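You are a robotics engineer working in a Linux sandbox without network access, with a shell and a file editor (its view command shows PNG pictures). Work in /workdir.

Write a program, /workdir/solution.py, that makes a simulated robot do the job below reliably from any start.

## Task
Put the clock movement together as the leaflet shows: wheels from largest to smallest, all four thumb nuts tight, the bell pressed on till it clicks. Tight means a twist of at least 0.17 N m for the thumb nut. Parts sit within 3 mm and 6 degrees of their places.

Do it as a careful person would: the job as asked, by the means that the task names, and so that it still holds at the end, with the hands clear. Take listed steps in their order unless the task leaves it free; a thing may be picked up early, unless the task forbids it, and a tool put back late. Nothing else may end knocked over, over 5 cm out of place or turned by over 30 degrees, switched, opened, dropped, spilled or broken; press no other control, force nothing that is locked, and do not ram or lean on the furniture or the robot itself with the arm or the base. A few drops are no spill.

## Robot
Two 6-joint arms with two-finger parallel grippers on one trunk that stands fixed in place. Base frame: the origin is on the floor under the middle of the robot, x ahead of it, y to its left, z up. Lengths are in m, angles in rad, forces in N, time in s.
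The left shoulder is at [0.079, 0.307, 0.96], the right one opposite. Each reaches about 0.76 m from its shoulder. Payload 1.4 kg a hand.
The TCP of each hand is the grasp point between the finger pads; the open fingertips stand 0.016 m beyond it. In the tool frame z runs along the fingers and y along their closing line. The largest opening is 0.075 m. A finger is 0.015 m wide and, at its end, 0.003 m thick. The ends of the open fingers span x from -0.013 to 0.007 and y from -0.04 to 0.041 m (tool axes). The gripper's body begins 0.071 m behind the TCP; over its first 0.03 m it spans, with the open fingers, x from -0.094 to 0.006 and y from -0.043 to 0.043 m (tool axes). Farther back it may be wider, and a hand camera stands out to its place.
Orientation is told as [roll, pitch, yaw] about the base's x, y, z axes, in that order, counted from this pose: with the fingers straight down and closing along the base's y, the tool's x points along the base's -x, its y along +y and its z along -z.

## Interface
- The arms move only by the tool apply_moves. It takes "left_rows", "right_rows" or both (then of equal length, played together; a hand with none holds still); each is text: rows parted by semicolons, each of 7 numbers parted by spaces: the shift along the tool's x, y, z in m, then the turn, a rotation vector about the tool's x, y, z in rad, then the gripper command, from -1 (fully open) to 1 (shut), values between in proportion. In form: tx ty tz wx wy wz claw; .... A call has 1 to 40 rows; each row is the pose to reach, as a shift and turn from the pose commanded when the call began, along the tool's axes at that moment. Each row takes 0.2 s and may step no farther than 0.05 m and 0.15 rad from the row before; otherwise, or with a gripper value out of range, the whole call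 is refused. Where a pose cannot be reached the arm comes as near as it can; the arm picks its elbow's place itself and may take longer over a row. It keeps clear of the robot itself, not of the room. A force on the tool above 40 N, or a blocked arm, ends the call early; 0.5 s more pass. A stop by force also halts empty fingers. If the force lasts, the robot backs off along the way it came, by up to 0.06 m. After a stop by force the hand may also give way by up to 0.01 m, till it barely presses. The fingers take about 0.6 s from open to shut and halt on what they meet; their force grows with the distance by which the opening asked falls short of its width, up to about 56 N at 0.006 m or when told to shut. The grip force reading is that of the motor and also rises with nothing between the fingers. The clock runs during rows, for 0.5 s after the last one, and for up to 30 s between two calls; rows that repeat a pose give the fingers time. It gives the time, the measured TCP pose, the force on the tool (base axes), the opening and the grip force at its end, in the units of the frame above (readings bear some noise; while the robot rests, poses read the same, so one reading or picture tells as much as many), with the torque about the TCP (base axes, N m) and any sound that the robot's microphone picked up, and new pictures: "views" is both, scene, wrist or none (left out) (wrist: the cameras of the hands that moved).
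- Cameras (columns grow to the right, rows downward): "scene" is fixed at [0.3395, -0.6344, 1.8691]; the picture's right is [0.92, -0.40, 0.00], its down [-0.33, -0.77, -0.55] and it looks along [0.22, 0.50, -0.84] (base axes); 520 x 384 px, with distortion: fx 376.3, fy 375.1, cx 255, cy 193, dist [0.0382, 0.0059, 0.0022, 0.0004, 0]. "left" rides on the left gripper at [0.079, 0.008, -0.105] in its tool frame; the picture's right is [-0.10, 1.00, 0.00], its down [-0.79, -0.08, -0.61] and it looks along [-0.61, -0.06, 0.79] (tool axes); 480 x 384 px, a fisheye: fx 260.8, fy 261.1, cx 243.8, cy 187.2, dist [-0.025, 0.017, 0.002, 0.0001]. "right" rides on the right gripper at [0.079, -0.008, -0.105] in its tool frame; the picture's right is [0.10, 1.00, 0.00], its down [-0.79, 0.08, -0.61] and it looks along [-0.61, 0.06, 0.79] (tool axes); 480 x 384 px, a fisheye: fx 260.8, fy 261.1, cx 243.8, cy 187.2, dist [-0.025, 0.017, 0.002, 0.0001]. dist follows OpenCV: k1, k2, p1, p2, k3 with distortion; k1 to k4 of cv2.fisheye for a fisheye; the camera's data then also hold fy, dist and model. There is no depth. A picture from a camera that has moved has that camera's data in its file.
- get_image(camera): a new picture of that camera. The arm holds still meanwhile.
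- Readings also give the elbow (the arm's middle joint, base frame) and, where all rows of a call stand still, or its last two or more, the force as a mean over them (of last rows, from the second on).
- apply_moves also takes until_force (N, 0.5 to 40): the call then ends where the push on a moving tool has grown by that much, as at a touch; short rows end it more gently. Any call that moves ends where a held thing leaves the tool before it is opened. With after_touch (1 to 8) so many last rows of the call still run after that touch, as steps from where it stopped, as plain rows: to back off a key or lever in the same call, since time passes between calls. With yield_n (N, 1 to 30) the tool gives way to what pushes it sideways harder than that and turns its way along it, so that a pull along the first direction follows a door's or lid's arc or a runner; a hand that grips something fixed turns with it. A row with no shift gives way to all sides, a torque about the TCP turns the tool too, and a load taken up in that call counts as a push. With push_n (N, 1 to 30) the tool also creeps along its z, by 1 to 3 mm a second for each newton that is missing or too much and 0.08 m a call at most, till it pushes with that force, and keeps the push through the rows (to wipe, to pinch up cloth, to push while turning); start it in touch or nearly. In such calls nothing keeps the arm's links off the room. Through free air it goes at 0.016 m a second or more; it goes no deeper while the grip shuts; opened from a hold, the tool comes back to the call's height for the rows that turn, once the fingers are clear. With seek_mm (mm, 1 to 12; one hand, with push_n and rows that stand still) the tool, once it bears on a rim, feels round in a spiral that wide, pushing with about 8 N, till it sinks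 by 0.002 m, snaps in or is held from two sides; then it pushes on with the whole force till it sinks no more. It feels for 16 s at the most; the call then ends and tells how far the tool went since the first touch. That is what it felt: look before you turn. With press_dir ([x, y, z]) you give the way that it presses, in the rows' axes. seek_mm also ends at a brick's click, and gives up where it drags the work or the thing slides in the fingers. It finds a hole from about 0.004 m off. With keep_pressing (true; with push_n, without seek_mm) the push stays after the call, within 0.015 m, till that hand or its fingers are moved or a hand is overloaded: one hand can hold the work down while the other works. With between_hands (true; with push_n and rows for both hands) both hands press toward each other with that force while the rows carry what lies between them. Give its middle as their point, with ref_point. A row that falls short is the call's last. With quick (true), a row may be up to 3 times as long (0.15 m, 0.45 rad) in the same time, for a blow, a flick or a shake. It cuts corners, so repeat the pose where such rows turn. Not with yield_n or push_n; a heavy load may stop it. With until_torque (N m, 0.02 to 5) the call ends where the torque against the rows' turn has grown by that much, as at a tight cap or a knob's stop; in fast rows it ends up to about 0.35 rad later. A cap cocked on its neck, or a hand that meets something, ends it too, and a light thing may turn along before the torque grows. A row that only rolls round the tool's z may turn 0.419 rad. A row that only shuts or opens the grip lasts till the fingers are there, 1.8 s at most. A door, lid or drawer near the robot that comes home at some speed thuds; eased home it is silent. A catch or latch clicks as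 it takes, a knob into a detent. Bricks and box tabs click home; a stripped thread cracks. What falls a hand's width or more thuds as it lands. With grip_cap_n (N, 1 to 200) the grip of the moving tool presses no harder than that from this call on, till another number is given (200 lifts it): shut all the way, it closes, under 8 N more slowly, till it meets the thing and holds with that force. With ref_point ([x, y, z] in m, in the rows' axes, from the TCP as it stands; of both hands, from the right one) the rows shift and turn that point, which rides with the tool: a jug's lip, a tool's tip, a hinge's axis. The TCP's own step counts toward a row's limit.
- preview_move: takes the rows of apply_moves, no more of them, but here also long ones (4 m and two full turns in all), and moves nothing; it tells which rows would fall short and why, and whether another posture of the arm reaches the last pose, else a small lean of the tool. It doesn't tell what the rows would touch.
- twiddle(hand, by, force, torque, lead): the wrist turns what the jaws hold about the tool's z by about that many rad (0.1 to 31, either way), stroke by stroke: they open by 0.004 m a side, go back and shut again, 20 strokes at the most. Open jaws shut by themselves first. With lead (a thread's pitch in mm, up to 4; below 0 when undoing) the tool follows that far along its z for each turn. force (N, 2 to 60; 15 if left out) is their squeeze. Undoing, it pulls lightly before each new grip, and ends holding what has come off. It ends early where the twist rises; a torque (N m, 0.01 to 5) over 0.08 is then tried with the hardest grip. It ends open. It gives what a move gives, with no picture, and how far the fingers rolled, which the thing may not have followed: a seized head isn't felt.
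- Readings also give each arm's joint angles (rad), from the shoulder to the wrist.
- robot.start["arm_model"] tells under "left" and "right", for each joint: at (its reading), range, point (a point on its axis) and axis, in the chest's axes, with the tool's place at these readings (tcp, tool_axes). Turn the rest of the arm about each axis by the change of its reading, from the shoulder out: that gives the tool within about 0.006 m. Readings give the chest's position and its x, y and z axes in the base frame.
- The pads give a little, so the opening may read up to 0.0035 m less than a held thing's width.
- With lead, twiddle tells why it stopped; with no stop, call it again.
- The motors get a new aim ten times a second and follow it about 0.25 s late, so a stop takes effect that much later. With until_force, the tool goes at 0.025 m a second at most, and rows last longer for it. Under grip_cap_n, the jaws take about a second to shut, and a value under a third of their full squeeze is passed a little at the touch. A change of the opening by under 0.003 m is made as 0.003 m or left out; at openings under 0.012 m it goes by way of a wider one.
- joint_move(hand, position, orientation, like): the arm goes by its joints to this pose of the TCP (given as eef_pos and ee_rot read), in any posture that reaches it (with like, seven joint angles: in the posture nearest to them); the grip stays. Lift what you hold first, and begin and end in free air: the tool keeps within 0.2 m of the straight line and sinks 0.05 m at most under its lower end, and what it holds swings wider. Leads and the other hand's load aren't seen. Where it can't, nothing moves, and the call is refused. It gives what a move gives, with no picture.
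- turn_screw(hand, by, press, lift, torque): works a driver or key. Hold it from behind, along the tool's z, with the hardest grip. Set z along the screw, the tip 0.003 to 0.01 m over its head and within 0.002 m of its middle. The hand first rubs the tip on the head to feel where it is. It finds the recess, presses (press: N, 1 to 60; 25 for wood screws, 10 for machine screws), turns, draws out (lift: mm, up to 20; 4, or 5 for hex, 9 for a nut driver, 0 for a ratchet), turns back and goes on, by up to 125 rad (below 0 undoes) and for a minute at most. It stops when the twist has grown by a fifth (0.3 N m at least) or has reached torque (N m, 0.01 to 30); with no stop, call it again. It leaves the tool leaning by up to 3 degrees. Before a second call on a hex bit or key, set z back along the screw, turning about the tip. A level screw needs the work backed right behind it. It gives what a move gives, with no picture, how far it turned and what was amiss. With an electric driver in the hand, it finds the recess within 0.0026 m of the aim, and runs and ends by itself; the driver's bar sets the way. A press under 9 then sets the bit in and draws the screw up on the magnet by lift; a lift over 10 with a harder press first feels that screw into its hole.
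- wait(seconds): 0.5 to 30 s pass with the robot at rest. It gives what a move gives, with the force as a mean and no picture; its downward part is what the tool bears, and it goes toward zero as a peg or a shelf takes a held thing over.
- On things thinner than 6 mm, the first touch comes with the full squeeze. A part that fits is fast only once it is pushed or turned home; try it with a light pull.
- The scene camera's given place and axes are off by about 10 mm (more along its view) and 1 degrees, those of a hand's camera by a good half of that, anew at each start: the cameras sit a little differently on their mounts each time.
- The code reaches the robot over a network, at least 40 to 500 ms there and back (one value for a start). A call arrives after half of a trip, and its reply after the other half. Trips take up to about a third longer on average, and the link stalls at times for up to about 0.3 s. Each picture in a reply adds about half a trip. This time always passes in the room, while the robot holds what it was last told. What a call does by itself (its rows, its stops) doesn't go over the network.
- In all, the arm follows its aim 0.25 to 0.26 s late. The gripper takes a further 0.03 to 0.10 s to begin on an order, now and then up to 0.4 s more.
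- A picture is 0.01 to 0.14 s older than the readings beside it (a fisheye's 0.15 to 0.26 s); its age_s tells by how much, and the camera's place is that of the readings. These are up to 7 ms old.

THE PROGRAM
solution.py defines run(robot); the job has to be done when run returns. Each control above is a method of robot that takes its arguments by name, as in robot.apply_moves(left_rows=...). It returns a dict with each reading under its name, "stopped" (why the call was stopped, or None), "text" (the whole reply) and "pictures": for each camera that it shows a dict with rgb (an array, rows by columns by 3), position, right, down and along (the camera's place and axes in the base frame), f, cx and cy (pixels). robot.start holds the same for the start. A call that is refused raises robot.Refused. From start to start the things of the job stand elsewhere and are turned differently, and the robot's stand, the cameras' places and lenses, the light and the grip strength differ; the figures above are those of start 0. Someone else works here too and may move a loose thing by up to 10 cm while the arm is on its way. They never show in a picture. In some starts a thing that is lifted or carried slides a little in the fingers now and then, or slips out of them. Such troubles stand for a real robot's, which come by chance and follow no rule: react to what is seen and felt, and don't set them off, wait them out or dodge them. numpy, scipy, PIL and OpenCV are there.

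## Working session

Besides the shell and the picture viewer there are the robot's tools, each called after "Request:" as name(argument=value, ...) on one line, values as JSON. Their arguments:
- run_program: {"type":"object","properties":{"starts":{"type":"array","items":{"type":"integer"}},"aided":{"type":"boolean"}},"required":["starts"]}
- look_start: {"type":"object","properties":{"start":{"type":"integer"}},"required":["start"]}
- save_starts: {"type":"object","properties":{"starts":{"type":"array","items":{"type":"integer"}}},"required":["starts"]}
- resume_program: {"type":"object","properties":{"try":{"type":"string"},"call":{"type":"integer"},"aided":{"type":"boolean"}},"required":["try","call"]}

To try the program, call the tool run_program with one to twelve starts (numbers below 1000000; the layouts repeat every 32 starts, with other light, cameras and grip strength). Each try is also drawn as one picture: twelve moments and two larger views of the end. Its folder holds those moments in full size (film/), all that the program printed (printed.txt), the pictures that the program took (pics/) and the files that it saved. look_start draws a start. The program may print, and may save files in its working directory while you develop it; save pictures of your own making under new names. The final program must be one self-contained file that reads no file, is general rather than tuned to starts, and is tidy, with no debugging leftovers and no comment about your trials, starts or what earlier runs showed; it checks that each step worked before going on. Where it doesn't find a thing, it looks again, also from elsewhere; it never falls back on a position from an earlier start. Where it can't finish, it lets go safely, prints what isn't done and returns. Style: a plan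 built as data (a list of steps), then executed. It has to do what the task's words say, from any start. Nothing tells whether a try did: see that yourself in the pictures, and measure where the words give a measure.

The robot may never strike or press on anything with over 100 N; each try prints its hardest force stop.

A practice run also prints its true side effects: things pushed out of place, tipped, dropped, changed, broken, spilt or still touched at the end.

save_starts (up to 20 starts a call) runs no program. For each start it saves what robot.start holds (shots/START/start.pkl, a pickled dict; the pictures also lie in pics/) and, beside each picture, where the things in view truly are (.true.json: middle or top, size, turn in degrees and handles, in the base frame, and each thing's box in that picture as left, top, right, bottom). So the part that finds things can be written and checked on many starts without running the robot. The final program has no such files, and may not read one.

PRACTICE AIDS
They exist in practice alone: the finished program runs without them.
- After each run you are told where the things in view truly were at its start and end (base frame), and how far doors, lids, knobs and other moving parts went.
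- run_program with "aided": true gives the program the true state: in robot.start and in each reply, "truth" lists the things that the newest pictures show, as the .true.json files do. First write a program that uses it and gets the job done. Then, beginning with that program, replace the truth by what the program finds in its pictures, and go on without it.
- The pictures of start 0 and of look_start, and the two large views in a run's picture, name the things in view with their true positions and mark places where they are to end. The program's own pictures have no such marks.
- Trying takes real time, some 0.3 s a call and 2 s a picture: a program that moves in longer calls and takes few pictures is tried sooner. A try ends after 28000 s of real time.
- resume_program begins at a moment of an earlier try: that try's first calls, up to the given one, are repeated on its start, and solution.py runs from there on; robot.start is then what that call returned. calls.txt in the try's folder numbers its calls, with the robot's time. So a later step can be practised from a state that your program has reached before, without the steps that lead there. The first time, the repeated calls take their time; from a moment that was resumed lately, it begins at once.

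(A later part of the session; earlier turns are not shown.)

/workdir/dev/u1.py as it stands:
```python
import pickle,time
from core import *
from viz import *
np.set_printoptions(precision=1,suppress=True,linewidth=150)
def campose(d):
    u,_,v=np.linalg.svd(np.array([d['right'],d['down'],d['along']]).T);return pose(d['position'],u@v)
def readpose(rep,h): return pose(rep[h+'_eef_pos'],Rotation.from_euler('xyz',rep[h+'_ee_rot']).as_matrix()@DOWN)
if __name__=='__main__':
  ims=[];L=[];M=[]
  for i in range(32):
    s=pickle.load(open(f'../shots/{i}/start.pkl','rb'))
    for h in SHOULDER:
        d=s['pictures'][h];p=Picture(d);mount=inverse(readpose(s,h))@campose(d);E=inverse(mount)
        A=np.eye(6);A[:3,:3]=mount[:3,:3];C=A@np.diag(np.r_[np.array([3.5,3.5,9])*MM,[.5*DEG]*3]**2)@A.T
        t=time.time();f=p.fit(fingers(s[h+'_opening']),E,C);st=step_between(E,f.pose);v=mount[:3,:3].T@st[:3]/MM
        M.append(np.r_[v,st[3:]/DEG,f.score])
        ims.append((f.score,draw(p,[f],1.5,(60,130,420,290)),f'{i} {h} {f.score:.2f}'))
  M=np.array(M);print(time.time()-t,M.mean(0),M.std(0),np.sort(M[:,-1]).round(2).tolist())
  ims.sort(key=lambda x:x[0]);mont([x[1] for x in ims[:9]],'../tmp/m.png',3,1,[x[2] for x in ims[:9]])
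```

```bash
cd /workdir; cat src/20_shapes.py src/30_vision.py
```

```text
# ---------------------------------------------------------------- shapes of the things (mm, from the middle of the foot)

# How the inside of an edge differs from its outside, as weights on the logarithms of red, green and blue.
DARK, SOOT, GREY, BLUE, BRASS, GREEN, COPPER, ANY = range(8)
TONES = np.array([[-.5, -.4, -.1], [-.9, 0, .25], [-.8, 0, .9], [0, -1, 1], [.2, .7, -.8], [-1, .7, .1], [.4, -.4, -.6]],
                 np.float32)


@dataclass
class Edge:
    points: np.ndarray
    along: np.ndarray
    inward: np.ndarray
    tone: int
    weight: float = 1.0
    bulge: float = 0.0


@dataclass
class Solid:
    """An upright cylinder (depth None) or box."""
    radius: float
    low: float
    high: float
    at: tuple = (0, 0)
    depth: float = None

    def distance(self, points):
        x, y, z = np.moveaxis(points / MM, -1, 0)
        x, y = x - self.at[0], y - self.at[1]
        if self.depth is None:
            side = np.hypot(x, y) - self.radius
        else:
            side = np.maximum(abs(x) - self.radius, abs(y) - self.depth)
        return np.maximum(side, np.maximum(self.low - z, z - self.high)) * MM

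    def hides(self, eye, points):
        start, way = points / MM - [*self.at, 0], (eye - points) / MM + 1e-9
        ends = [((self.low - start[:, 2]) / way[:, 2], (self.high - start[:, 2]) / way[:, 2])]
        if self.depth is None:
            a, b = (way[:, :2] ** 2).sum(1), (way[:, :2] * start[:, :2]).sum(1)
            root = np.sqrt(np.maximum(0, b * b - a * ((start[:, :2] ** 2).sum(1) - self.radius ** 2)))
            ends.append(((-b - root) / a, (-b + root) / a))
        else:
            ends += [((-half - start[:, k]) / way[:, k], (half - start[:, k]) / way[:, k])
                     for k, half in enumerate((self.radius, self.depth))]
        enter, leave = np.min(ends, 1).max(0).clip(0), np.max(ends, 1).min(0).clip(None, 1)
        return (leave - enter) * np.linalg.norm(way, axis=1) > 1.0


def ring(radius, z, tone, at=(0, 0), weight=1.0, hollow=False):
    count = int(np.clip(radius * 2.4, 8, 40))
    angles = np.arange(count) * 2 * math.pi / count
    out = np.c_[np.cos(angles), np.sin(angles), np.zeros(count)]
    return [Edge(out * radius + [*at, z], np.cross(UP, out) * 2 * math.pi * radius / count, out if hollow else -out, tone, weight)]


def line(a, b, inward, tone, weight=1.0, bulge=0.0, pitch=6):
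    a, b = np.array(a, float), np.array(b, float)
    count = max(1, round(np.linalg.norm(b - a) / pitch))
    points = a + (b - a) * ((np.arange(count) + 0.5) / count)[:, None]
    return [Edge(points, np.tile((b - a) / count, (count, 1)), np.tile(inward, (count, 1)), tone, weight, bulge)]


def oblong(half_x, half_y, z, tone, at=(0, 0), weight=1.0, hollow=False):
    corners = np.array([[1, 1, 0], [-1, 1, 0], [-1, -1, 0], [1, -1, 0]]) * [half_x, half_y, 0] + [*at, z]
    sides = []
    for a, b in zip(corners, np.roll(corners, -1, 0)):
        way = unit(b - a)
        sides += line(a + 2 * way, b - 2 * way, np.cross(UP, way) * (-1 if hollow else 1), tone, weight)
    return [Edge(*(np.vstack([getattr(side, name) for side in sides]) for name in ('points', 'along', 'inward')), tone, weight)]


def rod(radius, low, high, tone, at=(0, 0), weight=1.0):
    """The two outlines of an upright cylinder; where they lie depends on the view."""
    left, right = (line((*at, low), (*at, high), np.array([side, 0, 0]), tone, pitch=4.5)[0] for side in (1, -1))
    return [Edge(*(np.vstack([getattr(left, name), getattr(right, name)]) for name in ('points', 'along', 'inward')),
                 tone, weight, radius)]


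class Shape:
    def __init__(self, edges, solids, round_=True, needs=0.47):
        self.edges, self.solids, self.round, self.needs = edges, solids, round_, needs
        self.points, self.along = (np.vstack([getattr(edge, name) for edge in edges]) * MM for name in ('points', 'along'))
        self.inward = np.vstack([edge.inward for edge in edges]).astype(float)
        self.group = np.concatenate([[k] * len(edge.points) for k, edge in enumerate(edges)])
        self.tone, self.weight, self.bulge = (np.array([getattr(edge, name) for edge in edges])[self.group]
                                              for name in ('tone', 'weight', 'bulge'))

    def seen_from(self, eye):
        """Points on the edges, the way inward from them, and which of them the thing itself hides."""
        points, inward, side = self.points.copy(), self.inward.copy(), self.bulge > 0
        inward[side] = np.cross(UP, unit((eye - points[side]) * [1, 1, 0])) * inward[side, :1]
        points[side] -= inward[side] * self.bulge[side, None] * MM
        return points, inward, self.hides(eye, points)

    def hides(self, eye, points):
        return np.any([solid.hides(eye, points) for solid in self.solids] + [np.zeros(len(points), bool)], 0)

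    def distance(self, points):
        return np.min([solid.distance(points) for solid in self.solids], 0)


PLATE_TOP, PIN_TOP, STUD_TOP = 31, 63, 87
WHEEL_HEIGHT, HUB_RADIUS, PILLAR_HEIGHT, NUT_HEIGHT, NUT_RADIUS = 40, 7.1, 42, 14, 12.4
FRONT_SHEET, POST_TOP, POST_RADIUS, BELL_HEIGHT = 3, 23, 6.5, 28
BAIZE = 8
STUDS = [(61.4, 40.6), (-61.4, 40.6), (-61.4, -40.6), (61.4, -40.6)]
PINS = [(-36.9, -2.2), (-4.7, 11.1), (18.5, -9.8), (39.8, 7.0)]
WHEEL_PEGS = [(-28, 30), (-105, 30), (45, 30), (108, 30)]
PILLAR_PEGS = [(-85, -38), (-29, -38), (27, -38), (83, -38)]


def wheel(radius, z, tone, edges=(), solids=()):
    top = ring(HUB_RADIUS, WHEEL_HEIGHT, GREY) + ring(1.7, WHEEL_HEIGHT, DARK, weight=3)
    return Shape(top + ring(radius, z, tone) + list(edges),
                 [Solid(HUB_RADIUS - 0.5, 0, WHEEL_HEIGHT - 0.2), Solid(radius - 1, z - 2, z - 0.3), *solids])


BACK_PLATE = Shape(
    oblong(73.3, 52.5, PLATE_TOP, BRASS)
    + [edge for at in STUDS for edge in rod(2.5, PLATE_TOP + 2, STUD_TOP - 1, ANY, at, 0.6)]
    + [edge for at in PINS for edge in rod(1.6, PLATE_TOP + 2, PIN_TOP - 1, ANY, at, 0.6)],
    [Solid(82, 0, 24, depth=60), Solid(73, 0, PLATE_TOP - 0.3, depth=52)]
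    + [Solid(2, 0, STUD_TOP, at) for at in STUDS] + [Solid(1.2, 0, PIN_TOP, at) for at in PINS], False)
FRONT_PLATE = Shape(
    oblong(72, 51, FRONT_SHEET, BRASS)
    + [edge for x in (-32.5, 32.5) for edge in oblong(25.5, 27.5, FRONT_SHEET, BRASS, (x, 0), hollow=True)]
    + [edge for at in STUDS for edge in ring(3.5, FRONT_SHEET, DARK, at)]
    + rod(POST_RADIUS, FRONT_SHEET + 2, POST_TOP - 1, ANY, weight=0.6) + rod(2.2, POST_TOP + 2, 32, ANY, weight=0.6),
    [Solid(71.5, 0, FRONT_SHEET - 0.3, (0, y), 11.5) for y in (-39, 39)]
    + [Solid(6.5, 0, FRONT_SHEET - 0.3, (x, 0), 28) for x in (-65, 0, 65)]
    + [Solid(POST_RADIUS - 0.5, 0, POST_TOP), Solid(1.8, 0, 33)], False)
TRAY = Shape(oblong(126.1, 57, BAIZE, GREEN), [Solid(130, 0, BAIZE - 0.3, depth=62)], False, 0.6)
WHEELS = [wheel(26, 3.5, BRASS, ring(22.5, 16.3, BRASS), [Solid(22, 0, 16)]),
          wheel(22.7, 19.3, BRASS, ring(16.5, 19.3, BRASS, hollow=True)),
          wheel(18.8, 22.7, BRASS, ring(13, 22.7, BRASS, hollow=True)), wheel(13, 27, ANY)]
PILLAR = Shape(ring(8.3, PILLAR_HEIGHT - 0.3, BLUE) + ring(3.3, PILLAR_HEIGHT - 1, DARK) + ring(7.5, 0.5, BLUE)
               + rod(6.2, 8, 34, BLUE, weight=0.5), [Solid(6, 0, PILLAR_HEIGHT - 1.5), Solid(7.6, 0, 3), Solid(7.6, 38, PILLAR_HEIGHT - 1.5)])
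NUT = Shape(ring(NUT_RADIUS, NUT_HEIGHT, GREY) + ring(2.7, NUT_HEIGHT, DARK, weight=2), [Solid(NUT_RADIUS - 0.5, 0, NUT_HEIGHT - 0.2)])
BELL = Shape(ring(22, 1, COPPER) + ring(7, 25, ANY, weight=0.5), [Solid(21, 1, 4), Solid(17, 0, 10), Solid(6, 0, BELL_HEIGHT - 3.5)])

# A finger's outline in the tool frame, y counted from its pad: the back edge, the end, then the outer edge.
FINGER = np.array([[-62.5, 3, -50], [-9.1, -0.2, 12.4], [5.3, 0.15, 16], [5.4, 2.85, 16], [6.2, 7.5, -12.1], [6.3, 23.4, -50]])
FINGER_PARTS = [np.vstack([FINGER[1:5], [[-30, 1, -12], [6.2, 0, -12]]]),
                np.vstack([FINGER[[0, 4, 5]], [[-30, 1, -12], [6.2, 0, -12], [6.3, 2, -62], [6.3, 24, -62]]])]


def fingers(opening):
    edges = []
    for side in (1, -1):
        corners = (FINGER + [0, opening / MM / 2, 0]) * [1, side, 1]
        parts = [(0.25, 0.95, (1, side, -1)), (0.1, 0.9, (0, side, -1)), (0.1, 0.9, (-1, 0, -1)),
                 (0.05, 0.95, (0, -side, 0)), (0.05, 0.75, (0, -side, 0))]
        for a, b, (first, last, inward) in zip(corners, corners[1:], parts):
            edges += line(a + (b - a) * first, a + (b - a) * last, unit(np.array(inward, float)), SOOT, pitch=4)
    return Shape(edges, [], False)


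# ---------------------------------------------------------------- fitting shapes to pictures

@dataclass
class Fit:
    """Where a shape lies in a camera's frame, and what its edges alone tell about a further step from there."""
    pose: np.ndarray
    information: np.ndarray
    pull: np.ndarray
    score: float
    shown: float
    detail: dict = field(default_factory=dict)
    good: bool = False


class Picture:
    EDGE = 0.03

    def __init__(self, data):
        self.focal, self.centre = np.array([data['f'], data['fy']]), np.array([data['cx'], data['cy']])
        self.bend = np.array(data['dist'])
        self.rgb = np.asarray(data['rgb'], np.float32)
        self.size = np.array(self.rgb.shape[1::-1])
        level = np.median(self.rgb[10:160].mean(2))
        self.colours = np.log(cv2.GaussianBlur(self.rgb, (0, 0), 0.6) + 0.2 * level + 3)
        self.blind = np.zeros(self.rgb.shape[:2], np.uint8)
        self.slopes = {}

    def pixels(self, points):
        radius = np.hypot(points[..., 0], points[..., 1]) + 1e-12
        angle = np.arctan2(radius, points[..., 2])
        scale = angle * np.polyval([*self.bend[::-1], 1], angle * angle) / radius
        return points[..., :2] * scale[..., None] * self.focal + self.centre

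    def cover(self, points):
        """Marks the hull of these points as hidden."""
        hull = cv2.convexHull(self.pixels(points).clip(-2000, 2000).round().astype(np.int32))
        cv2.fillConvexPoly(self.blind, hull, 1)
        cv2.polylines(self.blind, [hull], True, 1, 4)

    def shows(self, pixels):
        inside = ((pixels > 3) & (pixels < self.size - 4)).all(-1)
        at = (pixels * inside[..., None]).round().astype(int)
        return inside & (self.blind[at[..., 1], at[..., 0]] == 0)

    def slope(self, blur):
        """The gradient of the colours, by rows, columns, direction and colour."""
        if blur not in self.slopes:
            soft = cv2.GaussianBlur(self.colours, (0, 0), blur)
            self.slopes[blur] = np.stack([cv2.Sobel(soft, cv2.CV_32F, *order) for order in ((1, 0), (0, 1))], 2) * (blur + 1) / 16
        return self.slopes[blur]

    @staticmethod
    def toned(rise, tones):
        signed = (rise * TONES[np.minimum(tones, ANY - 1)]).sum(-1)
        return np.where(tones == ANY, np.linalg.norm(rise, axis=-1) * 0.5, signed)

    def trace(self, shape, at, screens):
        """The shape's edges in the picture: where they are, how they run and how a step of the shape moves them."""
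        eye = inverse(at)[:3, 3]
        points, inward, hidden = shape.seen_from(eye)
        seen = carried(at, points)
        for other, place in screens:
            local = inverse(place)
            hidden |= other.hides(local[:3, 3], carried(local, seen))
        pixels = self.pixels(seen)
        moves = np.stack([(self.pixels(seen + 1e-5 * axis) - pixels) / 1e-5 for axis in at[:3, :3].T], -1)
        along = np.einsum('nij,nj->ni', moves, shape.along)
        normal = unit(along[:, ::-1] * [1, -1])
        normal *= np.sign(np.einsum('ni,nij,nj->n', normal, moves, inward))[:, None]
        moves = np.concatenate([moves, np.cross(points[:, None], moves)], -1)
        weight = shape.weight * (~hidden & self.shows(pixels)) * np.minimum(1, np.linalg.norm(along, axis=1) / 2 + 0.3)
        return pixels, along, normal, moves, weight

    def edges_near(self, pixels, along, normal, tones, reach):
        """For each point the way along its normal to the best edge of its tone, and that edge's strength."""
        ways = np.arange(-reach - 1.5, reach + 1.6, 0.5)
        grid = (pixels[:, None, None] + np.linspace(-0.4, 0.4, 5)[:, None, None] * along[:, None, None]
                + ways[:, None] * normal[:, None, None]).reshape(-1, len(ways), 2).astype(np.float32)
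        values = cv2.remap(self.colours, grid, None, cv2.INTER_CUBIC, borderMode=cv2.BORDER_REPLICATE)
        values = values.reshape(len(pixels), 5, len(ways), 3).mean(1)
        rise, ways = self.toned(values[:, 4:] - values[:, :-4], tones[:, None]) / 2, ways[2:-2]
        before, here, after = rise[:, :-2], rise[:, 1:-1], rise[:, 2:]
        worth = np.where((here >= before) & (here > after), here, 0).clip(0) * np.exp(-(ways[1:-1] / reach) ** 2)
        best = (np.arange(len(pixels)), worth.argmax(1))
        fine = (before[best] - after[best]) / np.minimum(before[best] - 2 * here[best] + after[best], -1e-6) / 4
        return ways[1:-1][best[1]] + fine.clip(-0.25, 0.25), np.where(worth[best] > 0, here[best], 0)

    def guesses(self, shape, at, covariance, screens):
        """The steps, among many that the covariance allows, after which the shape lies best on edges."""
        pixels, _, normal, moves, weight = self.trace(shape, at, screens)
        use = np.flatnonzero(weight > 0)
        if len(use) < 6:
            return [np.zeros(6)]
        use = use[::max(1, len(use) // 70)]
        root = np.linalg.cholesky(covariance)
        across = np.einsum('ni,nij->nj', normal[use], moves[use]) @ root
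        _, sizes, axes = np.linalg.svd(across / math.sqrt(len(use)), full_matrices=False)
        if sizes[0] < 0.7:
            return [np.zeros(6)]
        blur = 1.0 if sizes[0] < 4 or shape.round else 2.0
        while True:
            ticks = [np.arange(-count, count + 1) * blur / size for size in sizes[:4] for count in [int(3 * size / blur)]]
            if np.prod([len(tick) for tick in ticks]) < 30000:
                break
            blur += 0.5
        tries = np.stack(np.meshgrid(*ticks), -1).reshape(-1, 4)
        tries = tries[(tries ** 2).sum(1) < 11]
        steps = tries @ axes[:4] @ root.T
        where = (pixels[use] + np.einsum('nij,kj->kni', moves[use], steps)).round().astype(int).clip(0, self.size - 1)
        rise = np.einsum('knic,ni->knc', self.slope(blur)[where[..., 1], where[..., 0]], normal[use].astype(np.float32))
        strength = self.toned(rise, shape.tone[use]).clip(0) * (self.blind[where[..., 1], where[..., 0]] == 0)
        scores = (strength / (strength + 1.5 * self.EDGE)) @ weight[use] / weight[use].sum() - 0.004 * (tries ** 2).sum(1)
        found = []
        while len(found) < 4 and scores.max() > (0.75 * found[0][0] if found else -1):
            best = scores.argmax()
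            found.append((scores[best], steps[best]))
            scores[np.linalg.norm((tries - tries[best]) * sizes[:4], axis=1) < 2.5 * blur] = -2
        return [step for _, step in found]

    def refine(self, shape, expected, covariance, step, screens, reaches):
        groups = np.eye(len(shape.edges))[shape.group]
        belief = np.diag(np.r_[np.zeros(6), np.full(len(shape.edges), 0.3 ** -2)])
        prior = np.linalg.inv(covariance)
        for reach in reaches:
            at = nudged(expected, step)
            pixels, along, normal, moves, weight = self.trace(shape, at, screens)
            way, strength = self.edges_near(pixels, along, normal, shape.tone, reach)
            sure = strength ** 2 / (strength ** 2 + self.EDGE ** 2)
            rows = np.hstack([np.einsum('ni,nij->nj', normal, moves), groups])
            miss = way
            for _ in range(3):
                trust = 2.5 * weight * sure / (1 + (miss / (reach / 3)) ** 2)
                information, pull = rows.T @ (rows * trust[:, None]) + belief, rows.T @ (trust * way)
                whole = information.copy()
                whole[:6, :6] += prior
                change = np.linalg.solve(whole, pull - np.r_[prior @ step, np.zeros(len(shape.edges))])
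                miss = way - rows @ change
            step = step + change[:6]
        coupling = information[:6, 6:] @ np.linalg.inv(information[6:, 6:])
        agrees = sure * np.exp(-(miss / 1.0) ** 2)
        return Fit(at, information[:6, :6] - coupling @ information[6:, :6], pull[:6] - coupling @ pull[6:],
                   (agrees @ weight) / (weight.sum() + 2), weight.sum() / shape.weight.sum(),
                   dict(pixels=pixels, normal=normal, moves=moves, weight=weight, way=way, trust=trust, agrees=agrees,
                        surprise=step @ prior @ step))

    def fit(self, shape, expected, covariance, screens=()):
        covariance = covariance + np.eye(6) * 1e-10
        reaches = (3, 2, 2) if shape.round else (6, 4, 3, 2, 2)
        fits = [self.refine(shape, expected, covariance, step, screens, reaches)
                for step in self.guesses(shape, expected, covariance, screens)]
        return max(fits, key=lambda fit: fit.score - 0.004 * fit.detail['surprise'])
```

```bash
cd /workdir; cat src/40_belief.py src/45_sight.py src/50_arm.py; cat dev/xlib.py dev/x2.py dev/build.sh dev/mk.sh
```

```text
# ---------------------------------------------------------------- what is known, and how well

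class Unknown:
    """A pose, or six joint offsets, that the filter estimates."""

    def __init__(self, value, slot):
        self.value, self.slot = value, slot

    def moved(self, start, step):
        self.value = start + step if start.ndim == 1 else nudged(start, step)


class Filter:
    def __init__(self):
        self.unknowns, self.covariance = [], np.zeros((0, 0))

    def add(self, value, sigma):
        size = len(self.covariance)
        self.unknowns.append(Unknown(value, slice(size, size + 6)))
        self.covariance = np.pad(self.covariance, (0, 6))
        self.loosen(self.unknowns[-1], sigma)
        return self.unknowns[-1]

    def loosen(self, unknown, sigma):
        self.covariance[unknown.slot, unknown.slot] += np.diag(sigma ** 2) if sigma.ndim == 1 else sigma

    def reset(self, unknown, value, sigma):
        unknown.value = value
        self.covariance[unknown.slot] = self.covariance[:, unknown.slot] = 0
        self.loosen(unknown, sigma)

    def linearise(self, predict, unknowns):
        expected, slopes = predict(), np.zeros((6, len(self.covariance)))
        for unknown in unknowns:
            value = unknown.value
            for k, step in enumerate(np.eye(6) * 1e-5):
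                unknown.moved(value, step)
                slopes[:, unknown.slot.start + k] = step_between(expected, predict()) / 1e-5
            unknown.value = value
        return expected, slopes

    def expect(self, predict, unknowns):
        expected, slopes = self.linearise(predict, unknowns)
        return expected, slopes @ self.covariance @ slopes.T

    def absorb(self, predict, unknowns, fit):
        starts, change = [unknown.value for unknown in self.unknowns], np.zeros(len(self.covariance))
        for _ in range(3):
            expected, slopes = self.linearise(predict, unknowns)
            shared = self.covariance @ slopes.T
            gain = shared @ np.linalg.inv(np.eye(6) + fit.information @ slopes @ shared)
            before, change = change, gain @ (fit.pull + fit.information @ (step_between(expected, fit.pose) + slopes @ change))
            for unknown, start in zip(self.unknowns, starts):
                unknown.moved(start, change[unknown.slot])
            if abs(change - before).max() < 0.005:
                break
        self.covariance -= gain @ fit.information @ shared.T
        self.covariance = (self.covariance + self.covariance.T) / 2


class Thing:
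    """A part; its place is counted from what bears it: another thing, an arm, or (None) the base frame."""

    def __init__(self, belief, name, shape):
        self.belief, self.name, self.shape = belief, name, shape
        self.local, self.bearer, self.known = belief.add(np.eye(4), np.zeros(6)), None, False

    def put(self, bearer, local, sigma):
        self.bearer, self.known = bearer, True
        self.belief.reset(self.local, local, sigma)

    @property
    def pose(self):
        return self.bearer.pose @ self.local.value if self.bearer else self.local.value

    @property
    def place(self):
        return self.pose[:3, 3]

    @property
    def unknowns(self):
        return [self.local] + (self.bearer.unknowns if self.bearer else [])


class Limb:
    """Where a tool and its camera truly are, given the joint readings."""
    PLAY = spread(0.9, 0.9, 0.25, 0.25)

    def __init__(self, belief, side, reply):
        self.belief, self.side = belief, side
        self.offsets = belief.add(np.zeros(6), np.array([1.2, 1.5, 1.5, 2.5, 2.5, 2.5]) * DEG)
        self.play = belief.add(np.eye(4), self.PLAY)
        self.read(reply)
        data = reply['pictures'][side]
        left, _, right = np.linalg.svd(np.array([data['right'], data['down'], data['along']]).T)
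        self.mount = belief.add(inverse(tool_pose(side, self.joints)) @ pose(data['position'], left @ right), spread(4, 9, 0.5, 0.5))

    def read(self, reply):
        axes = Rotation.from_euler('xyz', reply[self.side + '_ee_rot']).as_matrix() @ DOWN
        self.joints = joints_for(self.side, pose(reply[self.side + '_eef_pos'], axes))[0]
        self.opening = reply[self.side + '_opening']

    @property
    def pose(self):
        return tool_pose(self.side, self.joints + self.offsets.value) @ self.play.value

    @property
    def unknowns(self):
        return [self.offsets, self.play]

    @property
    def camera(self):
        return self.pose @ self.mount.value

    def fit_mount(self, data):
        """Finds the camera's place on the hand from the outline of the fingers."""
        question = (lambda: inverse(self.mount.value), [self.mount])
        fit = Picture(data).fit(fingers(self.opening), *self.belief.expect(*question))
        if fit.score > 0.55:
            self.belief.absorb(*question, fit)
        return fit.score > 0.55

    def picture(self, data):
        """A new picture, with the hand blanked out; the joints' play is found anew with each."""
        self.belief.reset(self.play, np.eye(4), self.PLAY)
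        self.belief.loosen(self.offsets, np.full(6, 0.03 * DEG))
        picture, to_camera = Picture(data), inverse(self.mount.value)
        for side in (1, -1):
            for part in FINGER_PARTS:
                picture.cover(carried(to_camera, (part * MM + [0, self.opening / 2, 0]) * [1, side, 1]))
        picture.blind[295:] = 1
        return picture

    def question(self, thing):
        """The thing's pose in this camera, and the unknowns on which it depends."""
        return lambda: inverse(self.camera) @ thing.pose, list(dict.fromkeys([self.mount, *self.unknowns, *thing.unknowns]))


class Look:
    """One picture of one hand, used to update what is known."""

    def __init__(self, limb, data, things):
        self.limb, self.belief, self.things = limb, limb.belief, things
        self.picture = limb.picture(data)
        self.fits = {}

    def screens(self, thing):
        """The other things that may stand between the camera and this one."""
        camera, far = self.limb.camera, np.linalg.norm(thing.place - self.limb.camera[:3, 3])
        return [(other.shape, inverse(camera) @ other.pose) for other in self.things
                if other is not thing and other.known and np.linalg.norm(other.place - camera[:3, 3]) < far + 0.1
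                and np.linalg.norm(other.place - thing.place) < 0.25]

    def shown(self, thing):
        at = inverse(self.limb.camera) @ thing.pose
        if not thing.known or at[2, 3] < 0.02 or np.linalg.norm(at[:3, 3]) > (0.33 if thing.shape.round else 0.42):
            return 0
        return self.picture.trace(thing.shape, at, self.screens(thing))[-1].sum() / thing.shape.weight.sum()

    def try_fit(self, thing, doubt=None):
        expected, covariance = self.belief.expect(*self.limb.question(thing))
        if doubt is not None:
            covariance = covariance + np.diag(doubt ** 2)
        fit = self.picture.fit(thing.shape, expected, covariance, self.screens(thing))
        vague = math.sqrt(covariance[0, 0] + covariance[1, 1]) > 4 * MM
        fit.good = fit.score > thing.shape.needs + 0.07 * vague and fit.shown > (0.5 if vague else 0.25)
        return fit

    def see(self, thing, doubt=None):
        """Finds the thing where it is expected or, failing that, within the doubt; tells whether it did."""
        if self.shown(thing) < 0.25:
            return False
        fit = self.try_fit(thing)
        if doubt is not None and fit.score < thing.shape.needs + 0.15:
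            other = self.try_fit(thing, doubt)
            if other.good and other.score > fit.score + 0.06:
                fit = other
                self.belief.loosen(thing.local, doubt)
                if not thing.shape.round:
                    self.belief.loosen(self.limb.offsets, np.full(6, 0.5 * DEG))
        self.fits[thing] = fit
        if fit.good:
            self.belief.absorb(*self.limb.question(thing), fit)
        return fit.good


# ---------------------------------------------------------------- moving an arm

PINCH = np.array([0, 0, 12 * MM])


def pinching(place, heading, tilt):
    """The tool pose that has the spot between the fingertips at this place."""
    return hand_pose(place, heading, tilt) @ pose(-PINCH)


def between(a, b, part):
    turn = Rotation.from_matrix(b[:3, :3] @ a[:3, :3].T).as_rotvec()
    return pose(a[:3, 3] + (b[:3, 3] - a[:3, 3]) * part, spin(turn * part) @ a[:3, :3])


def straight(a, b, stride=0.02):
    step = step_between(a, b)
    count = max(1, math.ceil(np.linalg.norm(step[:3]) / stride), math.ceil(np.linalg.norm(step[3:]) / 0.13))
    return [between(a, b, (k + 1) / count) for k in range(count)]


class Arm(Limb):
    SHAKE = np.array([0.5, 1, -1, 1, 1, 1])

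    def __init__(self, robot, belief, side):
        super().__init__(belief, side, robot.start)
        self.robot, self.claw, self.reply = robot, -1.0, robot.start
        self.aim = tool_pose(side, self.joints)

    def heading_to(self, place):
        return math.atan2(place[1] - SHOULDER[self.side][1], place[0] - SHOULDER[self.side][0])

    def joints_at(self, tool):
        """The joint readings at which the tool truly has this pose."""
        return joints_for(self.side, tool @ inverse(self.play.value))[0] - self.offsets.value

    def room(self, tool):
        """By how much the pose is within reach, in rad of the joint that is nearest to its end."""
        joints, spare = joints_for(self.side, tool)
        joints = joints - self.offsets.value
        return min((joints - JOINT_LOW).min(), (JOINT_HIGH - joints).min(), joints[2] - 0.45, spare * 40)

    def send(self, aims, look=False, **options):
        """Plays poses as the robot reads them, in as many calls as it takes."""
        while aims:
            part, aims = aims[:40], aims[40:]
            rows = ';'.join(' '.join(f'{value:.6f}' for value in (*step_between(self.aim, aim), self.claw)) for aim in part)
            self.reply = self.robot.apply_moves(**{self.side + '_rows': rows}, views='wrist' if look and not aims else 'none', **options)
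            self.read(self.reply)
            self.aim = part[-1]
            if self.reply['stopped']:
                self.aim = tool_pose(self.side, self.joints)
                break
        return self.reply

    def aims(self, tools):
        return [tool_pose(self.side, self.joints_at(tool)) for tool in tools]

    def sweep(self, start, end):
        """Aims from one set of joint angles to another."""
        count = 1
        while True:
            aims = [tool_pose(self.side, start + (end - start) * k / count) for k in range(count + 1)]
            steps = np.array([step_between(a, b) for a, b in zip(aims, aims[1:])])
            excess = max(np.linalg.norm(steps[:, :3], axis=1).max() / 0.035, np.linalg.norm(steps[:, 3:], axis=1).max() / 0.13)
            if excess <= 1:
                return aims[1:]
            count = max(count + 1, int(count * excess))

    def shake(self, joints, size=0.022, count=8):
        """A fading tremor that frees the joints from their friction, so that they come to rest on their aim."""
        return [tool_pose(self.side, joints + self.SHAKE * size * (1 - k / count) * (-1) ** k) for k in range(count + 1)]

    def raised(self, tool, height):
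        """The pose lifted to a height, and drawn toward the shoulder as far as the reach asks."""
        tool = shifted(tool, UP * max(0, height - tool[2, 3]))
        inward = unit((SHOULDER[self.side] - tool[:3, 3]) * [1, 1, 0])
        for _ in range(40):
            if joints_for(self.side, tool)[1] > 0.006:
                break
            tool = shifted(tool, inward * 0.003)
        return tool

    def route(self, tool, height):
        """Aims that go up to a height, across, and down to the pose."""
        here, aims = joints_for(self.side, self.aim)[0], []
        for stop in (self.raised(self.pose, height), self.raised(tool, height), tool):
            there = self.joints_at(stop)
            aims += self.sweep(here, there)
            here = there
        return aims

    def set_opening(self, opening):
        self.claw = float(np.clip(1 - opening / 0.0375, -1, 1))


import pickle,time
np.set_printoptions(precision=2,suppress=True,linewidth=200)
class Log:
    def __init__(s,robot):
        s.r=robot;s.start=robot.start;s.Refused=robot.Refused;s.log=[('start',{},robot.start)];s.label=None;s.T=robot.start.get('truth',[])
    def __getattr__(s,n):
        f=getattr(s.r,n)
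        def g(**k):
            out=f(**k);s.log.append((n,dict(k,tag=(s.label,)),out))
            if out.get('truth'): s.T=out['truth']
            return out
        return g
    def save(s): pickle.dump(s.log,open('log.pkl','wb'))
SH={'clock back plate':BACK_PLATE,'clock front plate':FRONT_PLATE,'copper bell':BELL,'thumb nut':NUT,'blued pillar':PILLAR,'spring barrel':WHEELS[0],'large wheel':WHEELS[1],'middle wheel':WHEELS[2],'small wheel':WHEELS[3]}
LOGF=open('log.txt','w')
def say(*a): print(*a,file=LOGF,flush=True)
class X:
    def __init__(s,robot):
        s.r=r=Log(robot);s.B=B=Filter();s.arms={h:Arm(r,B,h) for h in SHOULDER};s.L,s.R=s.arms['left'],s.arms['right'];s.things=[];s.n=0;s.fits={}
        for A in (s.L,s.R):
            A.fit_mount(r.start['pictures'][A.side]);s.home(A,True)
        T={(t['name'],tuple(t['centre'])):t for t in r.start['truth']+r.get_image(camera='scene')['truth']}
        for t in T.values():
            if t['name'] in SH:
                th=Thing(B,t['name'],SH[t['name']]);th.put(None,upright(*t['centre'][:2],t['foot_top_z'][0],t['yaw']*DEG),spread(2,.3,.1,.001 if th.shape.round else 1));s.things.append(th)
        P=s.get('blued pillar');s.tray=tr=Thing(B,'tray',TRAY);c=np.mean([p.place for p in P],0);tr.put(None,upright(c[0],c[1],BENCH,yaw_of(P[0].pose))@pose((.001,.038,0)),spread(2,.2,.1,1));s.things.append(tr)
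        s.plate=s.get('clock back plate')[0]
    def get(s,n): return [t for t in s.things if t.name==n]
    def home(s,A,jm=False):
        sg=1 if A.side=='left' else -1;T=hand_pose((.25,.45*sg,.98),.6*sg,.1)
        if jm:
            A.read(s.r.joint_move(hand=A.side,position=list(T[:3,3]),orientation=list(Rotation.from_matrix(T[:3,:3]@DOWN).as_euler('xyz'))));A.aim=T
        else: A.send(A.route(T,.95))
    def tilt(s,A,pts,dyaw=0,lo=5):
        for t in np.arange(lo,55)*DEG:
            if all(A.room(pinching(p,A.heading_to(p)+dyaw,t))>.06 for p in pts): return t
    def look(s,A,first=(),doubt=None):
        lk=Look(A,A.reply['pictures'][A.side],s.things);s.n=len(s.r.log)-1;out=[]
        for th in sorted(s.things,key=lambda t:(t.shape.round,t not in first,-lk.shown(t))):
            lk.see(th,doubt if th in first and doubt is not None else (None if th.shape.round else spread(6,3,1.5,3)))
        say('  look',s.n,' '.join(f'{t.name[0]}{t.name.split()[-1][0]}{t.name[6:7]}:{f.score:.2f}' for t,f in lk.fits.items()),'play',step_between(np.eye(4),A.play.value)[:3]/MM)
        s.fits[s.n]=[f.detail for f in lk.fits.values()]
        return lk
    def settle(s,A,T,height=None,look=True):
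        aims=A.route(T,height) if height else A.sweep(joints_for(A.side,A.aim)[0],A.joints_at(T))
        A.send(aims+A.shake(A.joints_at(T)),look);s.report(A,T,'settle');A.aim=tool_pose(A.side,A.joints)
    def report(s,A,T,what):
        o=A.reply;extra={k:v for k,v in o.items() if not k.startswith(('left_','right_','left joints','right joints','chest','text','time','pictures','truth','stopped'))}
        say(what,len(s.r.log)-1,'err',(A.pose[:3,3]-T[:3,3])/MM,step_between(T,A.pose)[3:]/DEG,'F',o[A.side+'_contact_force'],'M',o[A.side+'_ft_torque'],'open',o[A.side+'_opening'],o[A.side+'_grasp_force'],(o['stopped'] or '')[:90],extra or '')
    def truth(s,name,near=None):
        L=[t for t in s.r.T if t['name']==name]
        if near is not None: L.sort(key=lambda t:np.linalg.norm(np.array(t['centre'])-near))
        return [(t['centre'],t['yaw'],t['tilt'],t['foot_top_z']) for t in L[:1]]
    def calibrate(s,A,things):
        for th in things:
            for dy,z in ((0,.17),(-.6,.13),(.6,.13)):
                p=th.place+UP*z;t=s.tilt(A,[p],dy,10)
                if t is None or t>.7: continue
                h=A.heading_to(p)+dy;p=p-np.array([math.cos(h),math.sin(h),0])*(z*math.tan(t+.2)-.05);t=s.tilt(A,[p],dy,10)
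                s.settle(A,pinching(p,h,t),.93);s.look(A,[th])
        say('offsets',A.offsets.value/DEG)
    def pick(s,A,th,h,width,tilt,dyaw=0,cap=200):
        hd=A.heading_to(th.place)+dyaw;G=lambda up:pinching(th.place+UP*(h+up),hd,tilt);A.set_opening(width+.02)
        s.settle(A,G(.035),.92);s.look(A,[th],spread(4,.3,.1,.01))
        s.settle(A,G(.008));s.look(A,[th],spread(2,.3,.1,.01))
        A.send(A.aims([G(0)])+A.shake(A.joints_at(G(-.001)),.02,8),True);s.report(A,G(0),'down');s.look(A,[th])
        A.claw=1;A.send([A.aim]*6,True,grip_cap_n=cap);s.report(A,G(0),'grip');say(s.truth(th.name,th.place))
        was=th.pose;loc=inverse(A.pose)@th.pose;say('in hand',carried(loc,UP*h)/MM,loc[:3,2]);
        ax=unit(loc[:3,2]*[1,0,1]);x=unit(loc[:3,0]-ax*(loc[:3,0]@ax));Rm=np.c_[x,np.cross(ax,x),ax];p=carried(loc,UP*h)*[1,0,1]
        th.put(A,pose(p-ax*h,Rm),spread(1,1,1.5,.01 if th.shape.round else 2));s.look(A,[th],spread(3,3,4,.01))
        A.send(A.aims(straight(A.pose,shifted(A.pose,UP*.05),.008)),True);s.report(A,A.pose,'lift');s.look(A,[th],spread(3,3,4,.01))
        if A.opening<.003:
            th.put(None,was,spread(3,.3,.1,.01 if th.shape.round else 5));say('SLIPPED');return s.pick(A,th,h,width,tilt,dyaw,cap)
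        say('in hand',carried(th.local.value,UP*h)/MM,th.local.value[:3,2],'est',carried(th.pose,UP*th.shape.points[:,2].max()/2)/MM,s.truth(th.name,th.place))
    def holding(s,A,th,place,hd):
        loc=th.local.value;ax=loc[:3,2];T=hand_pose((0,0,0),hd,math.atan2(-ax[0],-ax[2]));v=T[:3,:3]@ax;T=pose(axes=spin(np.cross(v,UP)))@T
        return shifted(T,place-(T@loc)[:3,3])
    def hover(s,A,th,target,dyaw=0,height=.93):
        hd=A.heading_to(target())+dyaw;s.settle(A,s.holding(A,th,target(),hd),height)
        for i in range(4):
            s.look(A,[th],spread(3,3,4,.01));e=(th.place-target())/MM;say('hover err',e,th.pose[:3,2]/DEG,s.truth(th.name,th.place))
            if np.hypot(*e[:2])<.6 and i: break
            s.settle(A,s.holding(A,th,target(),hd))
        return hd
    def save(s): s.r.save();pickle.dump(s.fits,open('fits.pkl','wb'))
def run(robot):
    x=X(robot);A=x.L;rng=np.random.default_rng(1);OUT=[]
    try:
        x.calibrate(A,[x.tray,x.plate])
        near=int(np.argmin([np.linalg.norm(carried(x.plate.pose,np.array([*s,0])*MM)-SHOULDER['left']) for s in STUDS]))
        for name,h,at,top in [('spring barrel',.0245,PINS[0],32),('small wheel',.035,PINS[3],32),('blued pillar',.034,STUDS[near],56)]:
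            th=x.get(name)[0];pin=lambda up:carried(x.plate.pose,np.array([*at,PLATE_TOP+top+up])*MM)
            tilt=x.tilt(A,[th.place+UP*.08,pin(55)],0,12);say('=====',name,tilt/DEG)
            x.pick(A,th,h,.015,tilt);hd=A.heading_to(pin(0));T=lambda up,d=(0,0):x.holding(A,th,pin(up)+[d[0]*MM,d[1]*MM,0],hd)
            x.settle(A,T(15),.95);x.look(A,[th],spread(3,3,4,.01));Rh=spin(-UP*hd)
            for i,r in enumerate([0,.7,1.2,1.6,2,2.5,3,3.5]*2):
                a=rng.uniform(0,6.28);d=(r*math.cos(a),r*math.sin(a));x.settle(A,T(14,d),look=False);e0=Rh@(th.place-pin(0))/MM
                A.send(A.aims(straight(T(14,d),T(-4,d),.003)),True);x.look(A,[th],spread(2,2,3,.01));e1=Rh@(th.place-pin(0))/MM
                A.send(A.aims(straight(T(-4,d),T(-14,d),.002)),True);x.look(A,[th],spread(2,2,3,.01));e2=Rh@(th.place-pin(0))/MM;tr=x.truth(name,th.place)
                say('TRIAL',name[:6],Rh[:2,:2]@d,e0,e1,e2,'r %.1f'%np.hypot(*e1[:2]),'IN ' if e2[2]<-3 else 'out',A.reply['left_contact_force'],tr[0][2:] if tr else '',th.pose[:2,2]/DEG)
                A.send(A.aims(straight(T(-14,d),T(20,d),.005)))
                if A.opening<.003: return
            for i in range(4):
                x.settle(A,T(14),look=False);A.send(A.aims(straight(T(14),T(-14),.003)))
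                if (th.place-pin(0))[2]<-.003: break
                A.send(A.aims(straight(T(-14),T(20),.005)))
            else: return
            A.send(A.aims(straight(T(-14),T(-top-9),.004)),True);x.report(A,T(-top),'seated');A.set_opening(.026);A.send([A.aim]*3,True);say('SEAT',x.truth(name,th.place),x.truth('clock back plate'))
            th.put(x.plate,pose(np.array([*at,PLATE_TOP])*MM),spread(.4,1,.5,.01));x.B.loosen(x.plate.local,spread(2,0,0,1));A.send(A.aims(straight(A.pose,shifted(A.pose,UP*.05))))
    finally: x.save()
#!/bin/bash
cd /workdir/src; cat [0-9]*.py > ../dev/core.py
#!/bin/bash
cd /workdir/dev; ./build.sh; cat core.py xlib.py "$@" > ../solution.py
```

```bash
cd /workdir; cat dev/u3.py dev/viz.py dev/mont.py dev/crop.py; ls runs; ls runs/010_start12 runs/010_start12/film
```

```text
import sys
from u1 import *
from collections import defaultdict
np.set_printoptions(precision=2)
SH={'clock back plate':BACK_PLATE,'clock front plate':FRONT_PLATE,'copper bell':BELL,'thumb nut':NUT,'blued pillar':PILLAR,'spring barrel':WHEELS[0],'large wheel':WHEELS[1],'middle wheel':WHEELS[2],'small wheel':WHEELS[3]}
def replay(run,cb=None,loose=1,every=False):
    L=pickle.load(open(f'../runs/{run}/log.pkl','rb'));B=Filter();limbs={h:Limb(B,h,L[0][2]) for h in SHOULDER};T={}
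    for n,k,o in L:
        for t in o.get('truth',[]): T[(t['name'],tuple(t['centre']))]=t
    things=[]
    for t in T.values():
        if t['name'] in SH:
            th=Thing(B,t['name'],SH[t['name']]);th.truth=t;th.put(None,upright(*t['centre'][:2],t['foot_top_z'][0],t['yaw']*DEG),spread(loose,.2,.1,.001 if th.shape.round else 1));things.append(th)
    P=[t for t in things if t.name=='blued pillar']
    if len(P)==4:
        tr=Thing(B,'tray',TRAY);tr.truth=None;c=np.mean([p.place for p in P],0);yaw=yaw_of(P[0].pose);tr.put(None,upright(c[0],c[1],BENCH,yaw)@pose((.001,.038,0)),spread(loose,.2,.1,1));things.insert(0,tr)
    things.sort(key=lambda t:t.shape.round)
    for h,l in limbs.items():
        R=[o for n,k,o in L if h in o.get('pictures',{}) and o.get(h+'_opening',0)>.074][1:5];l.fit_mount(dict(R[0]['pictures'][h],rgb=np.mean([o['pictures'][h]['rgb'] for o in R],0)))
    for rnd in range(2):
      for i,(n,k,o) in enumerate(L):
        for h,d in o.get('pictures',{}).items():
            if h=='scene' or h+'_opening' not in o or (k.get('tag') or [0])[0] in('fing','sweep','dith'): continue
            l=limbs[h];l.read(o);lk=Look(l,d,things);pic=lk.picture;fits=[]
            for th in sorted(things,key=lambda t:(t.shape.round,-lk.shown(t))):
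                E,C=B.expect(*l.question(th));lk.see(th,None if th.shape.round else spread(6,3,1.5,3))
                if th in lk.fits: f=lk.fits[th];f.C=C;f.E=E;f.thing=th;f.dist=np.linalg.norm(E[:3,3]);f.tag=f'{run[4:]} {i}';fits.append(f)
            if cb and (rnd or every): cb(pic,fits,l)
    return B,limbs,things
if __name__=='__main__':
    ALL=defaultdict(list)
    def cb(pic,fits,l):
        for f in fits: f.pic=pic;ALL[f.thing.name].append(f)
        pic.slopes={}
    for run in ['007_start1','007_start8','007_start11','007_start13','008_start31']:
        t=time.time();B,limbs,things=replay(run,cb);print(run,round(time.time()-t),[l.offsets.value/DEG for l in limbs.values()])
    for n,F in ALL.items():
        sh=F[0].thing.shape;K=len(sh.edges);H=np.zeros((4*K,4*K));b=np.zeros(4*K);ag=np.zeros(K);wt=np.zeros(K)
        print(n,len(F),np.percentile([f.score for f in F],[5,25,50,75]))
        for f in F:
            if f.score<.25 or f.dist>.25: continue
            d=f.detail;_,inw,_=sh.seen_from(inverse(f.pose)[:3,3]);Jp=np.einsum('ni,nij->nj',d['normal'],d['moves']);G=np.eye(K)[sh.group];x=sh.points
            lin=np.array([len(np.unique(e.inward.round(3),axis=0))==4 for e in sh.edges])[sh.group]
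            a=-(Jp[:,:3]*inw).sum(1);Js=np.stack([np.where(lin,a*abs(inw[:,0]),a),np.where(lin,a*abs(inw[:,1]),Jp[:,1]*(not sh.round)),Jp[:,2]*(sh.bulge==0),Jp[:,0]*(not sh.round)],1)
            Js=(G[:,:,None]*Js[:,None]).reshape(len(G),-1)*MM;w=d['trust'];pr=np.linalg.inv(f.C*2+np.eye(6)*1e-12);st=step_between(f.E,f.pose)
            Hp=Jp.T@(Jp*w[:,None])+pr;X=Js.T@(Jp*w[:,None]);bp=Jp.T@(w*d['way'])-pr@st
            H+=Js.T@(Js*w[:,None])-X@np.linalg.solve(Hp,X.T);b+=Js.T@(w*d['way'])-X@np.linalg.solve(Hp,bp);ag+=G.T@(d['agrees']*d['weight']);wt+=G.T@d['weight']
        x=np.linalg.solve(H+np.eye(4*K)*2,b).reshape(K,4)
        for k in range(K): print('   ',k,sh.edges[k].points.mean(0).round(1),'dr,dy,dz,dx',x[k],'agree %.2f'%(ag[k]/(wt[k]+1e-9)))
    ims=[];Lb=[]
    for n in sys.argv[1:]:
        F=sorted([f for f in ALL[n] if f.shown>.5],key=lambda f:f.dist)[:8:2];big=not F[0].thing.shape.round
        for f in F: ims.append(draw(f.pic,[f],1.5 if big else 3,(240,200) if big else (120,100)));Lb.append(f'{f.tag} {f.score:.2f}')
    if ims: mont(ims,'../tmp/m.png',4,1,Lb)
import cv2,numpy as np
from mont import mont
def draw(pic,fits,z=3,box=None,gamma=.75):
    a=pic.rgb[...,::-1];a=(255*(a/max(150,np.percentile(a,99.5))).clip(0,1)**gamma).astype(np.uint8)
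    im=cv2.resize(a,None,fx=z,fy=z,interpolation=cv2.INTER_CUBIC);U=[]
    for f in fits:
        d=f.detail
        for uv,w,g in zip(d['pixels'],d['weight'],d['agrees']):
            if w>0:
                p=((uv+.5)*z-.5)*8;cv2.circle(im,(int(p[0]),int(p[1])),7 if z<3 else 9,(0,255,0) if g>.4 else (255,0,255),-1,cv2.LINE_AA,3);U.append(uv)
    if box is None: return im
    if len(box)==2:
        c=((np.min(U,0)+np.max(U,0))/2).astype(int) if U else np.array([240,100]);x=int(np.clip(c[0]-box[0]//2,0,480-box[0]));y=int(np.clip(c[1]-box[1]//2,0,384-box[1]));box=(x,y,x+box[0],y+box[1])
    return im[int(box[1]*z):int(box[3]*z),int(box[0]*z):int(box[2]*z)]
import sys,cv2,numpy as np
def mont(ims,out,cols=3,scale=1.0,labels=None):
    ims=[cv2.resize(i,None,fx=scale,fy=scale,interpolation=cv2.INTER_CUBIC if scale>1 else cv2.INTER_AREA) if scale!=1 else i.copy() for i in ims]
    h=max(i.shape[0] for i in ims);w=max(i.shape[1] for i in ims);rows=-(-len(ims)//cols)
    M=np.zeros((rows*h,cols*w,3),np.uint8)
    for k,i in enumerate(ims):
        if labels: cv2.putText(i,str(labels[k]),(3,14),0,0.45,(255,255,0),1)
        M[k//cols*h:k//cols*h+i.shape[0],k%cols*w:k%cols*w+i.shape[1]]=i
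    cv2.imwrite(out,M)
if __name__=='__main__':
    fs=sys.argv[3:];mont([cv2.imread(f) for f in fs],'/workdir/tmp/m.png',int(sys.argv[1]),float(sys.argv[2]),[f.split('/')[-1] for f in fs])
import sys,cv2,numpy as np
from mont import mont
# crop.py cols scale file:x0,y0,x1,y1 ...
ims=[];L=[]
for a in sys.argv[3:]:
    f,b=a.split(':');x0,y0,x1,y1=map(int,b.split(','))
    ims.append(cv2.imread(f)[y0:y1,x0:x1]);L.append(f.split('/')[-1]+' '+b)
mont(ims,'/workdir/tmp/m.png',int(sys.argv[1]),float(sys.argv[2]),L)
003_start5
004_start0
005_start0
006_start0
006_start1
007_start1
007_start11
007_start13
007_start8
008_start1
008_start13
008_start31
009_start1
010_start12
010_start25
runs/010_start12:
calls.txt
film
film.png
fits.pkl
log.pkl
log.txt
pics
printed.txt
solution.py

runs/010_start12/film:
00_0s.png
01_24s.png
02_63s.png
03_84s.png
04_114s.png
05_161s.png
06_203s.png
07_285s.png
08_352s.png
09_436s.png
10_603s.png
11_636s.png
```

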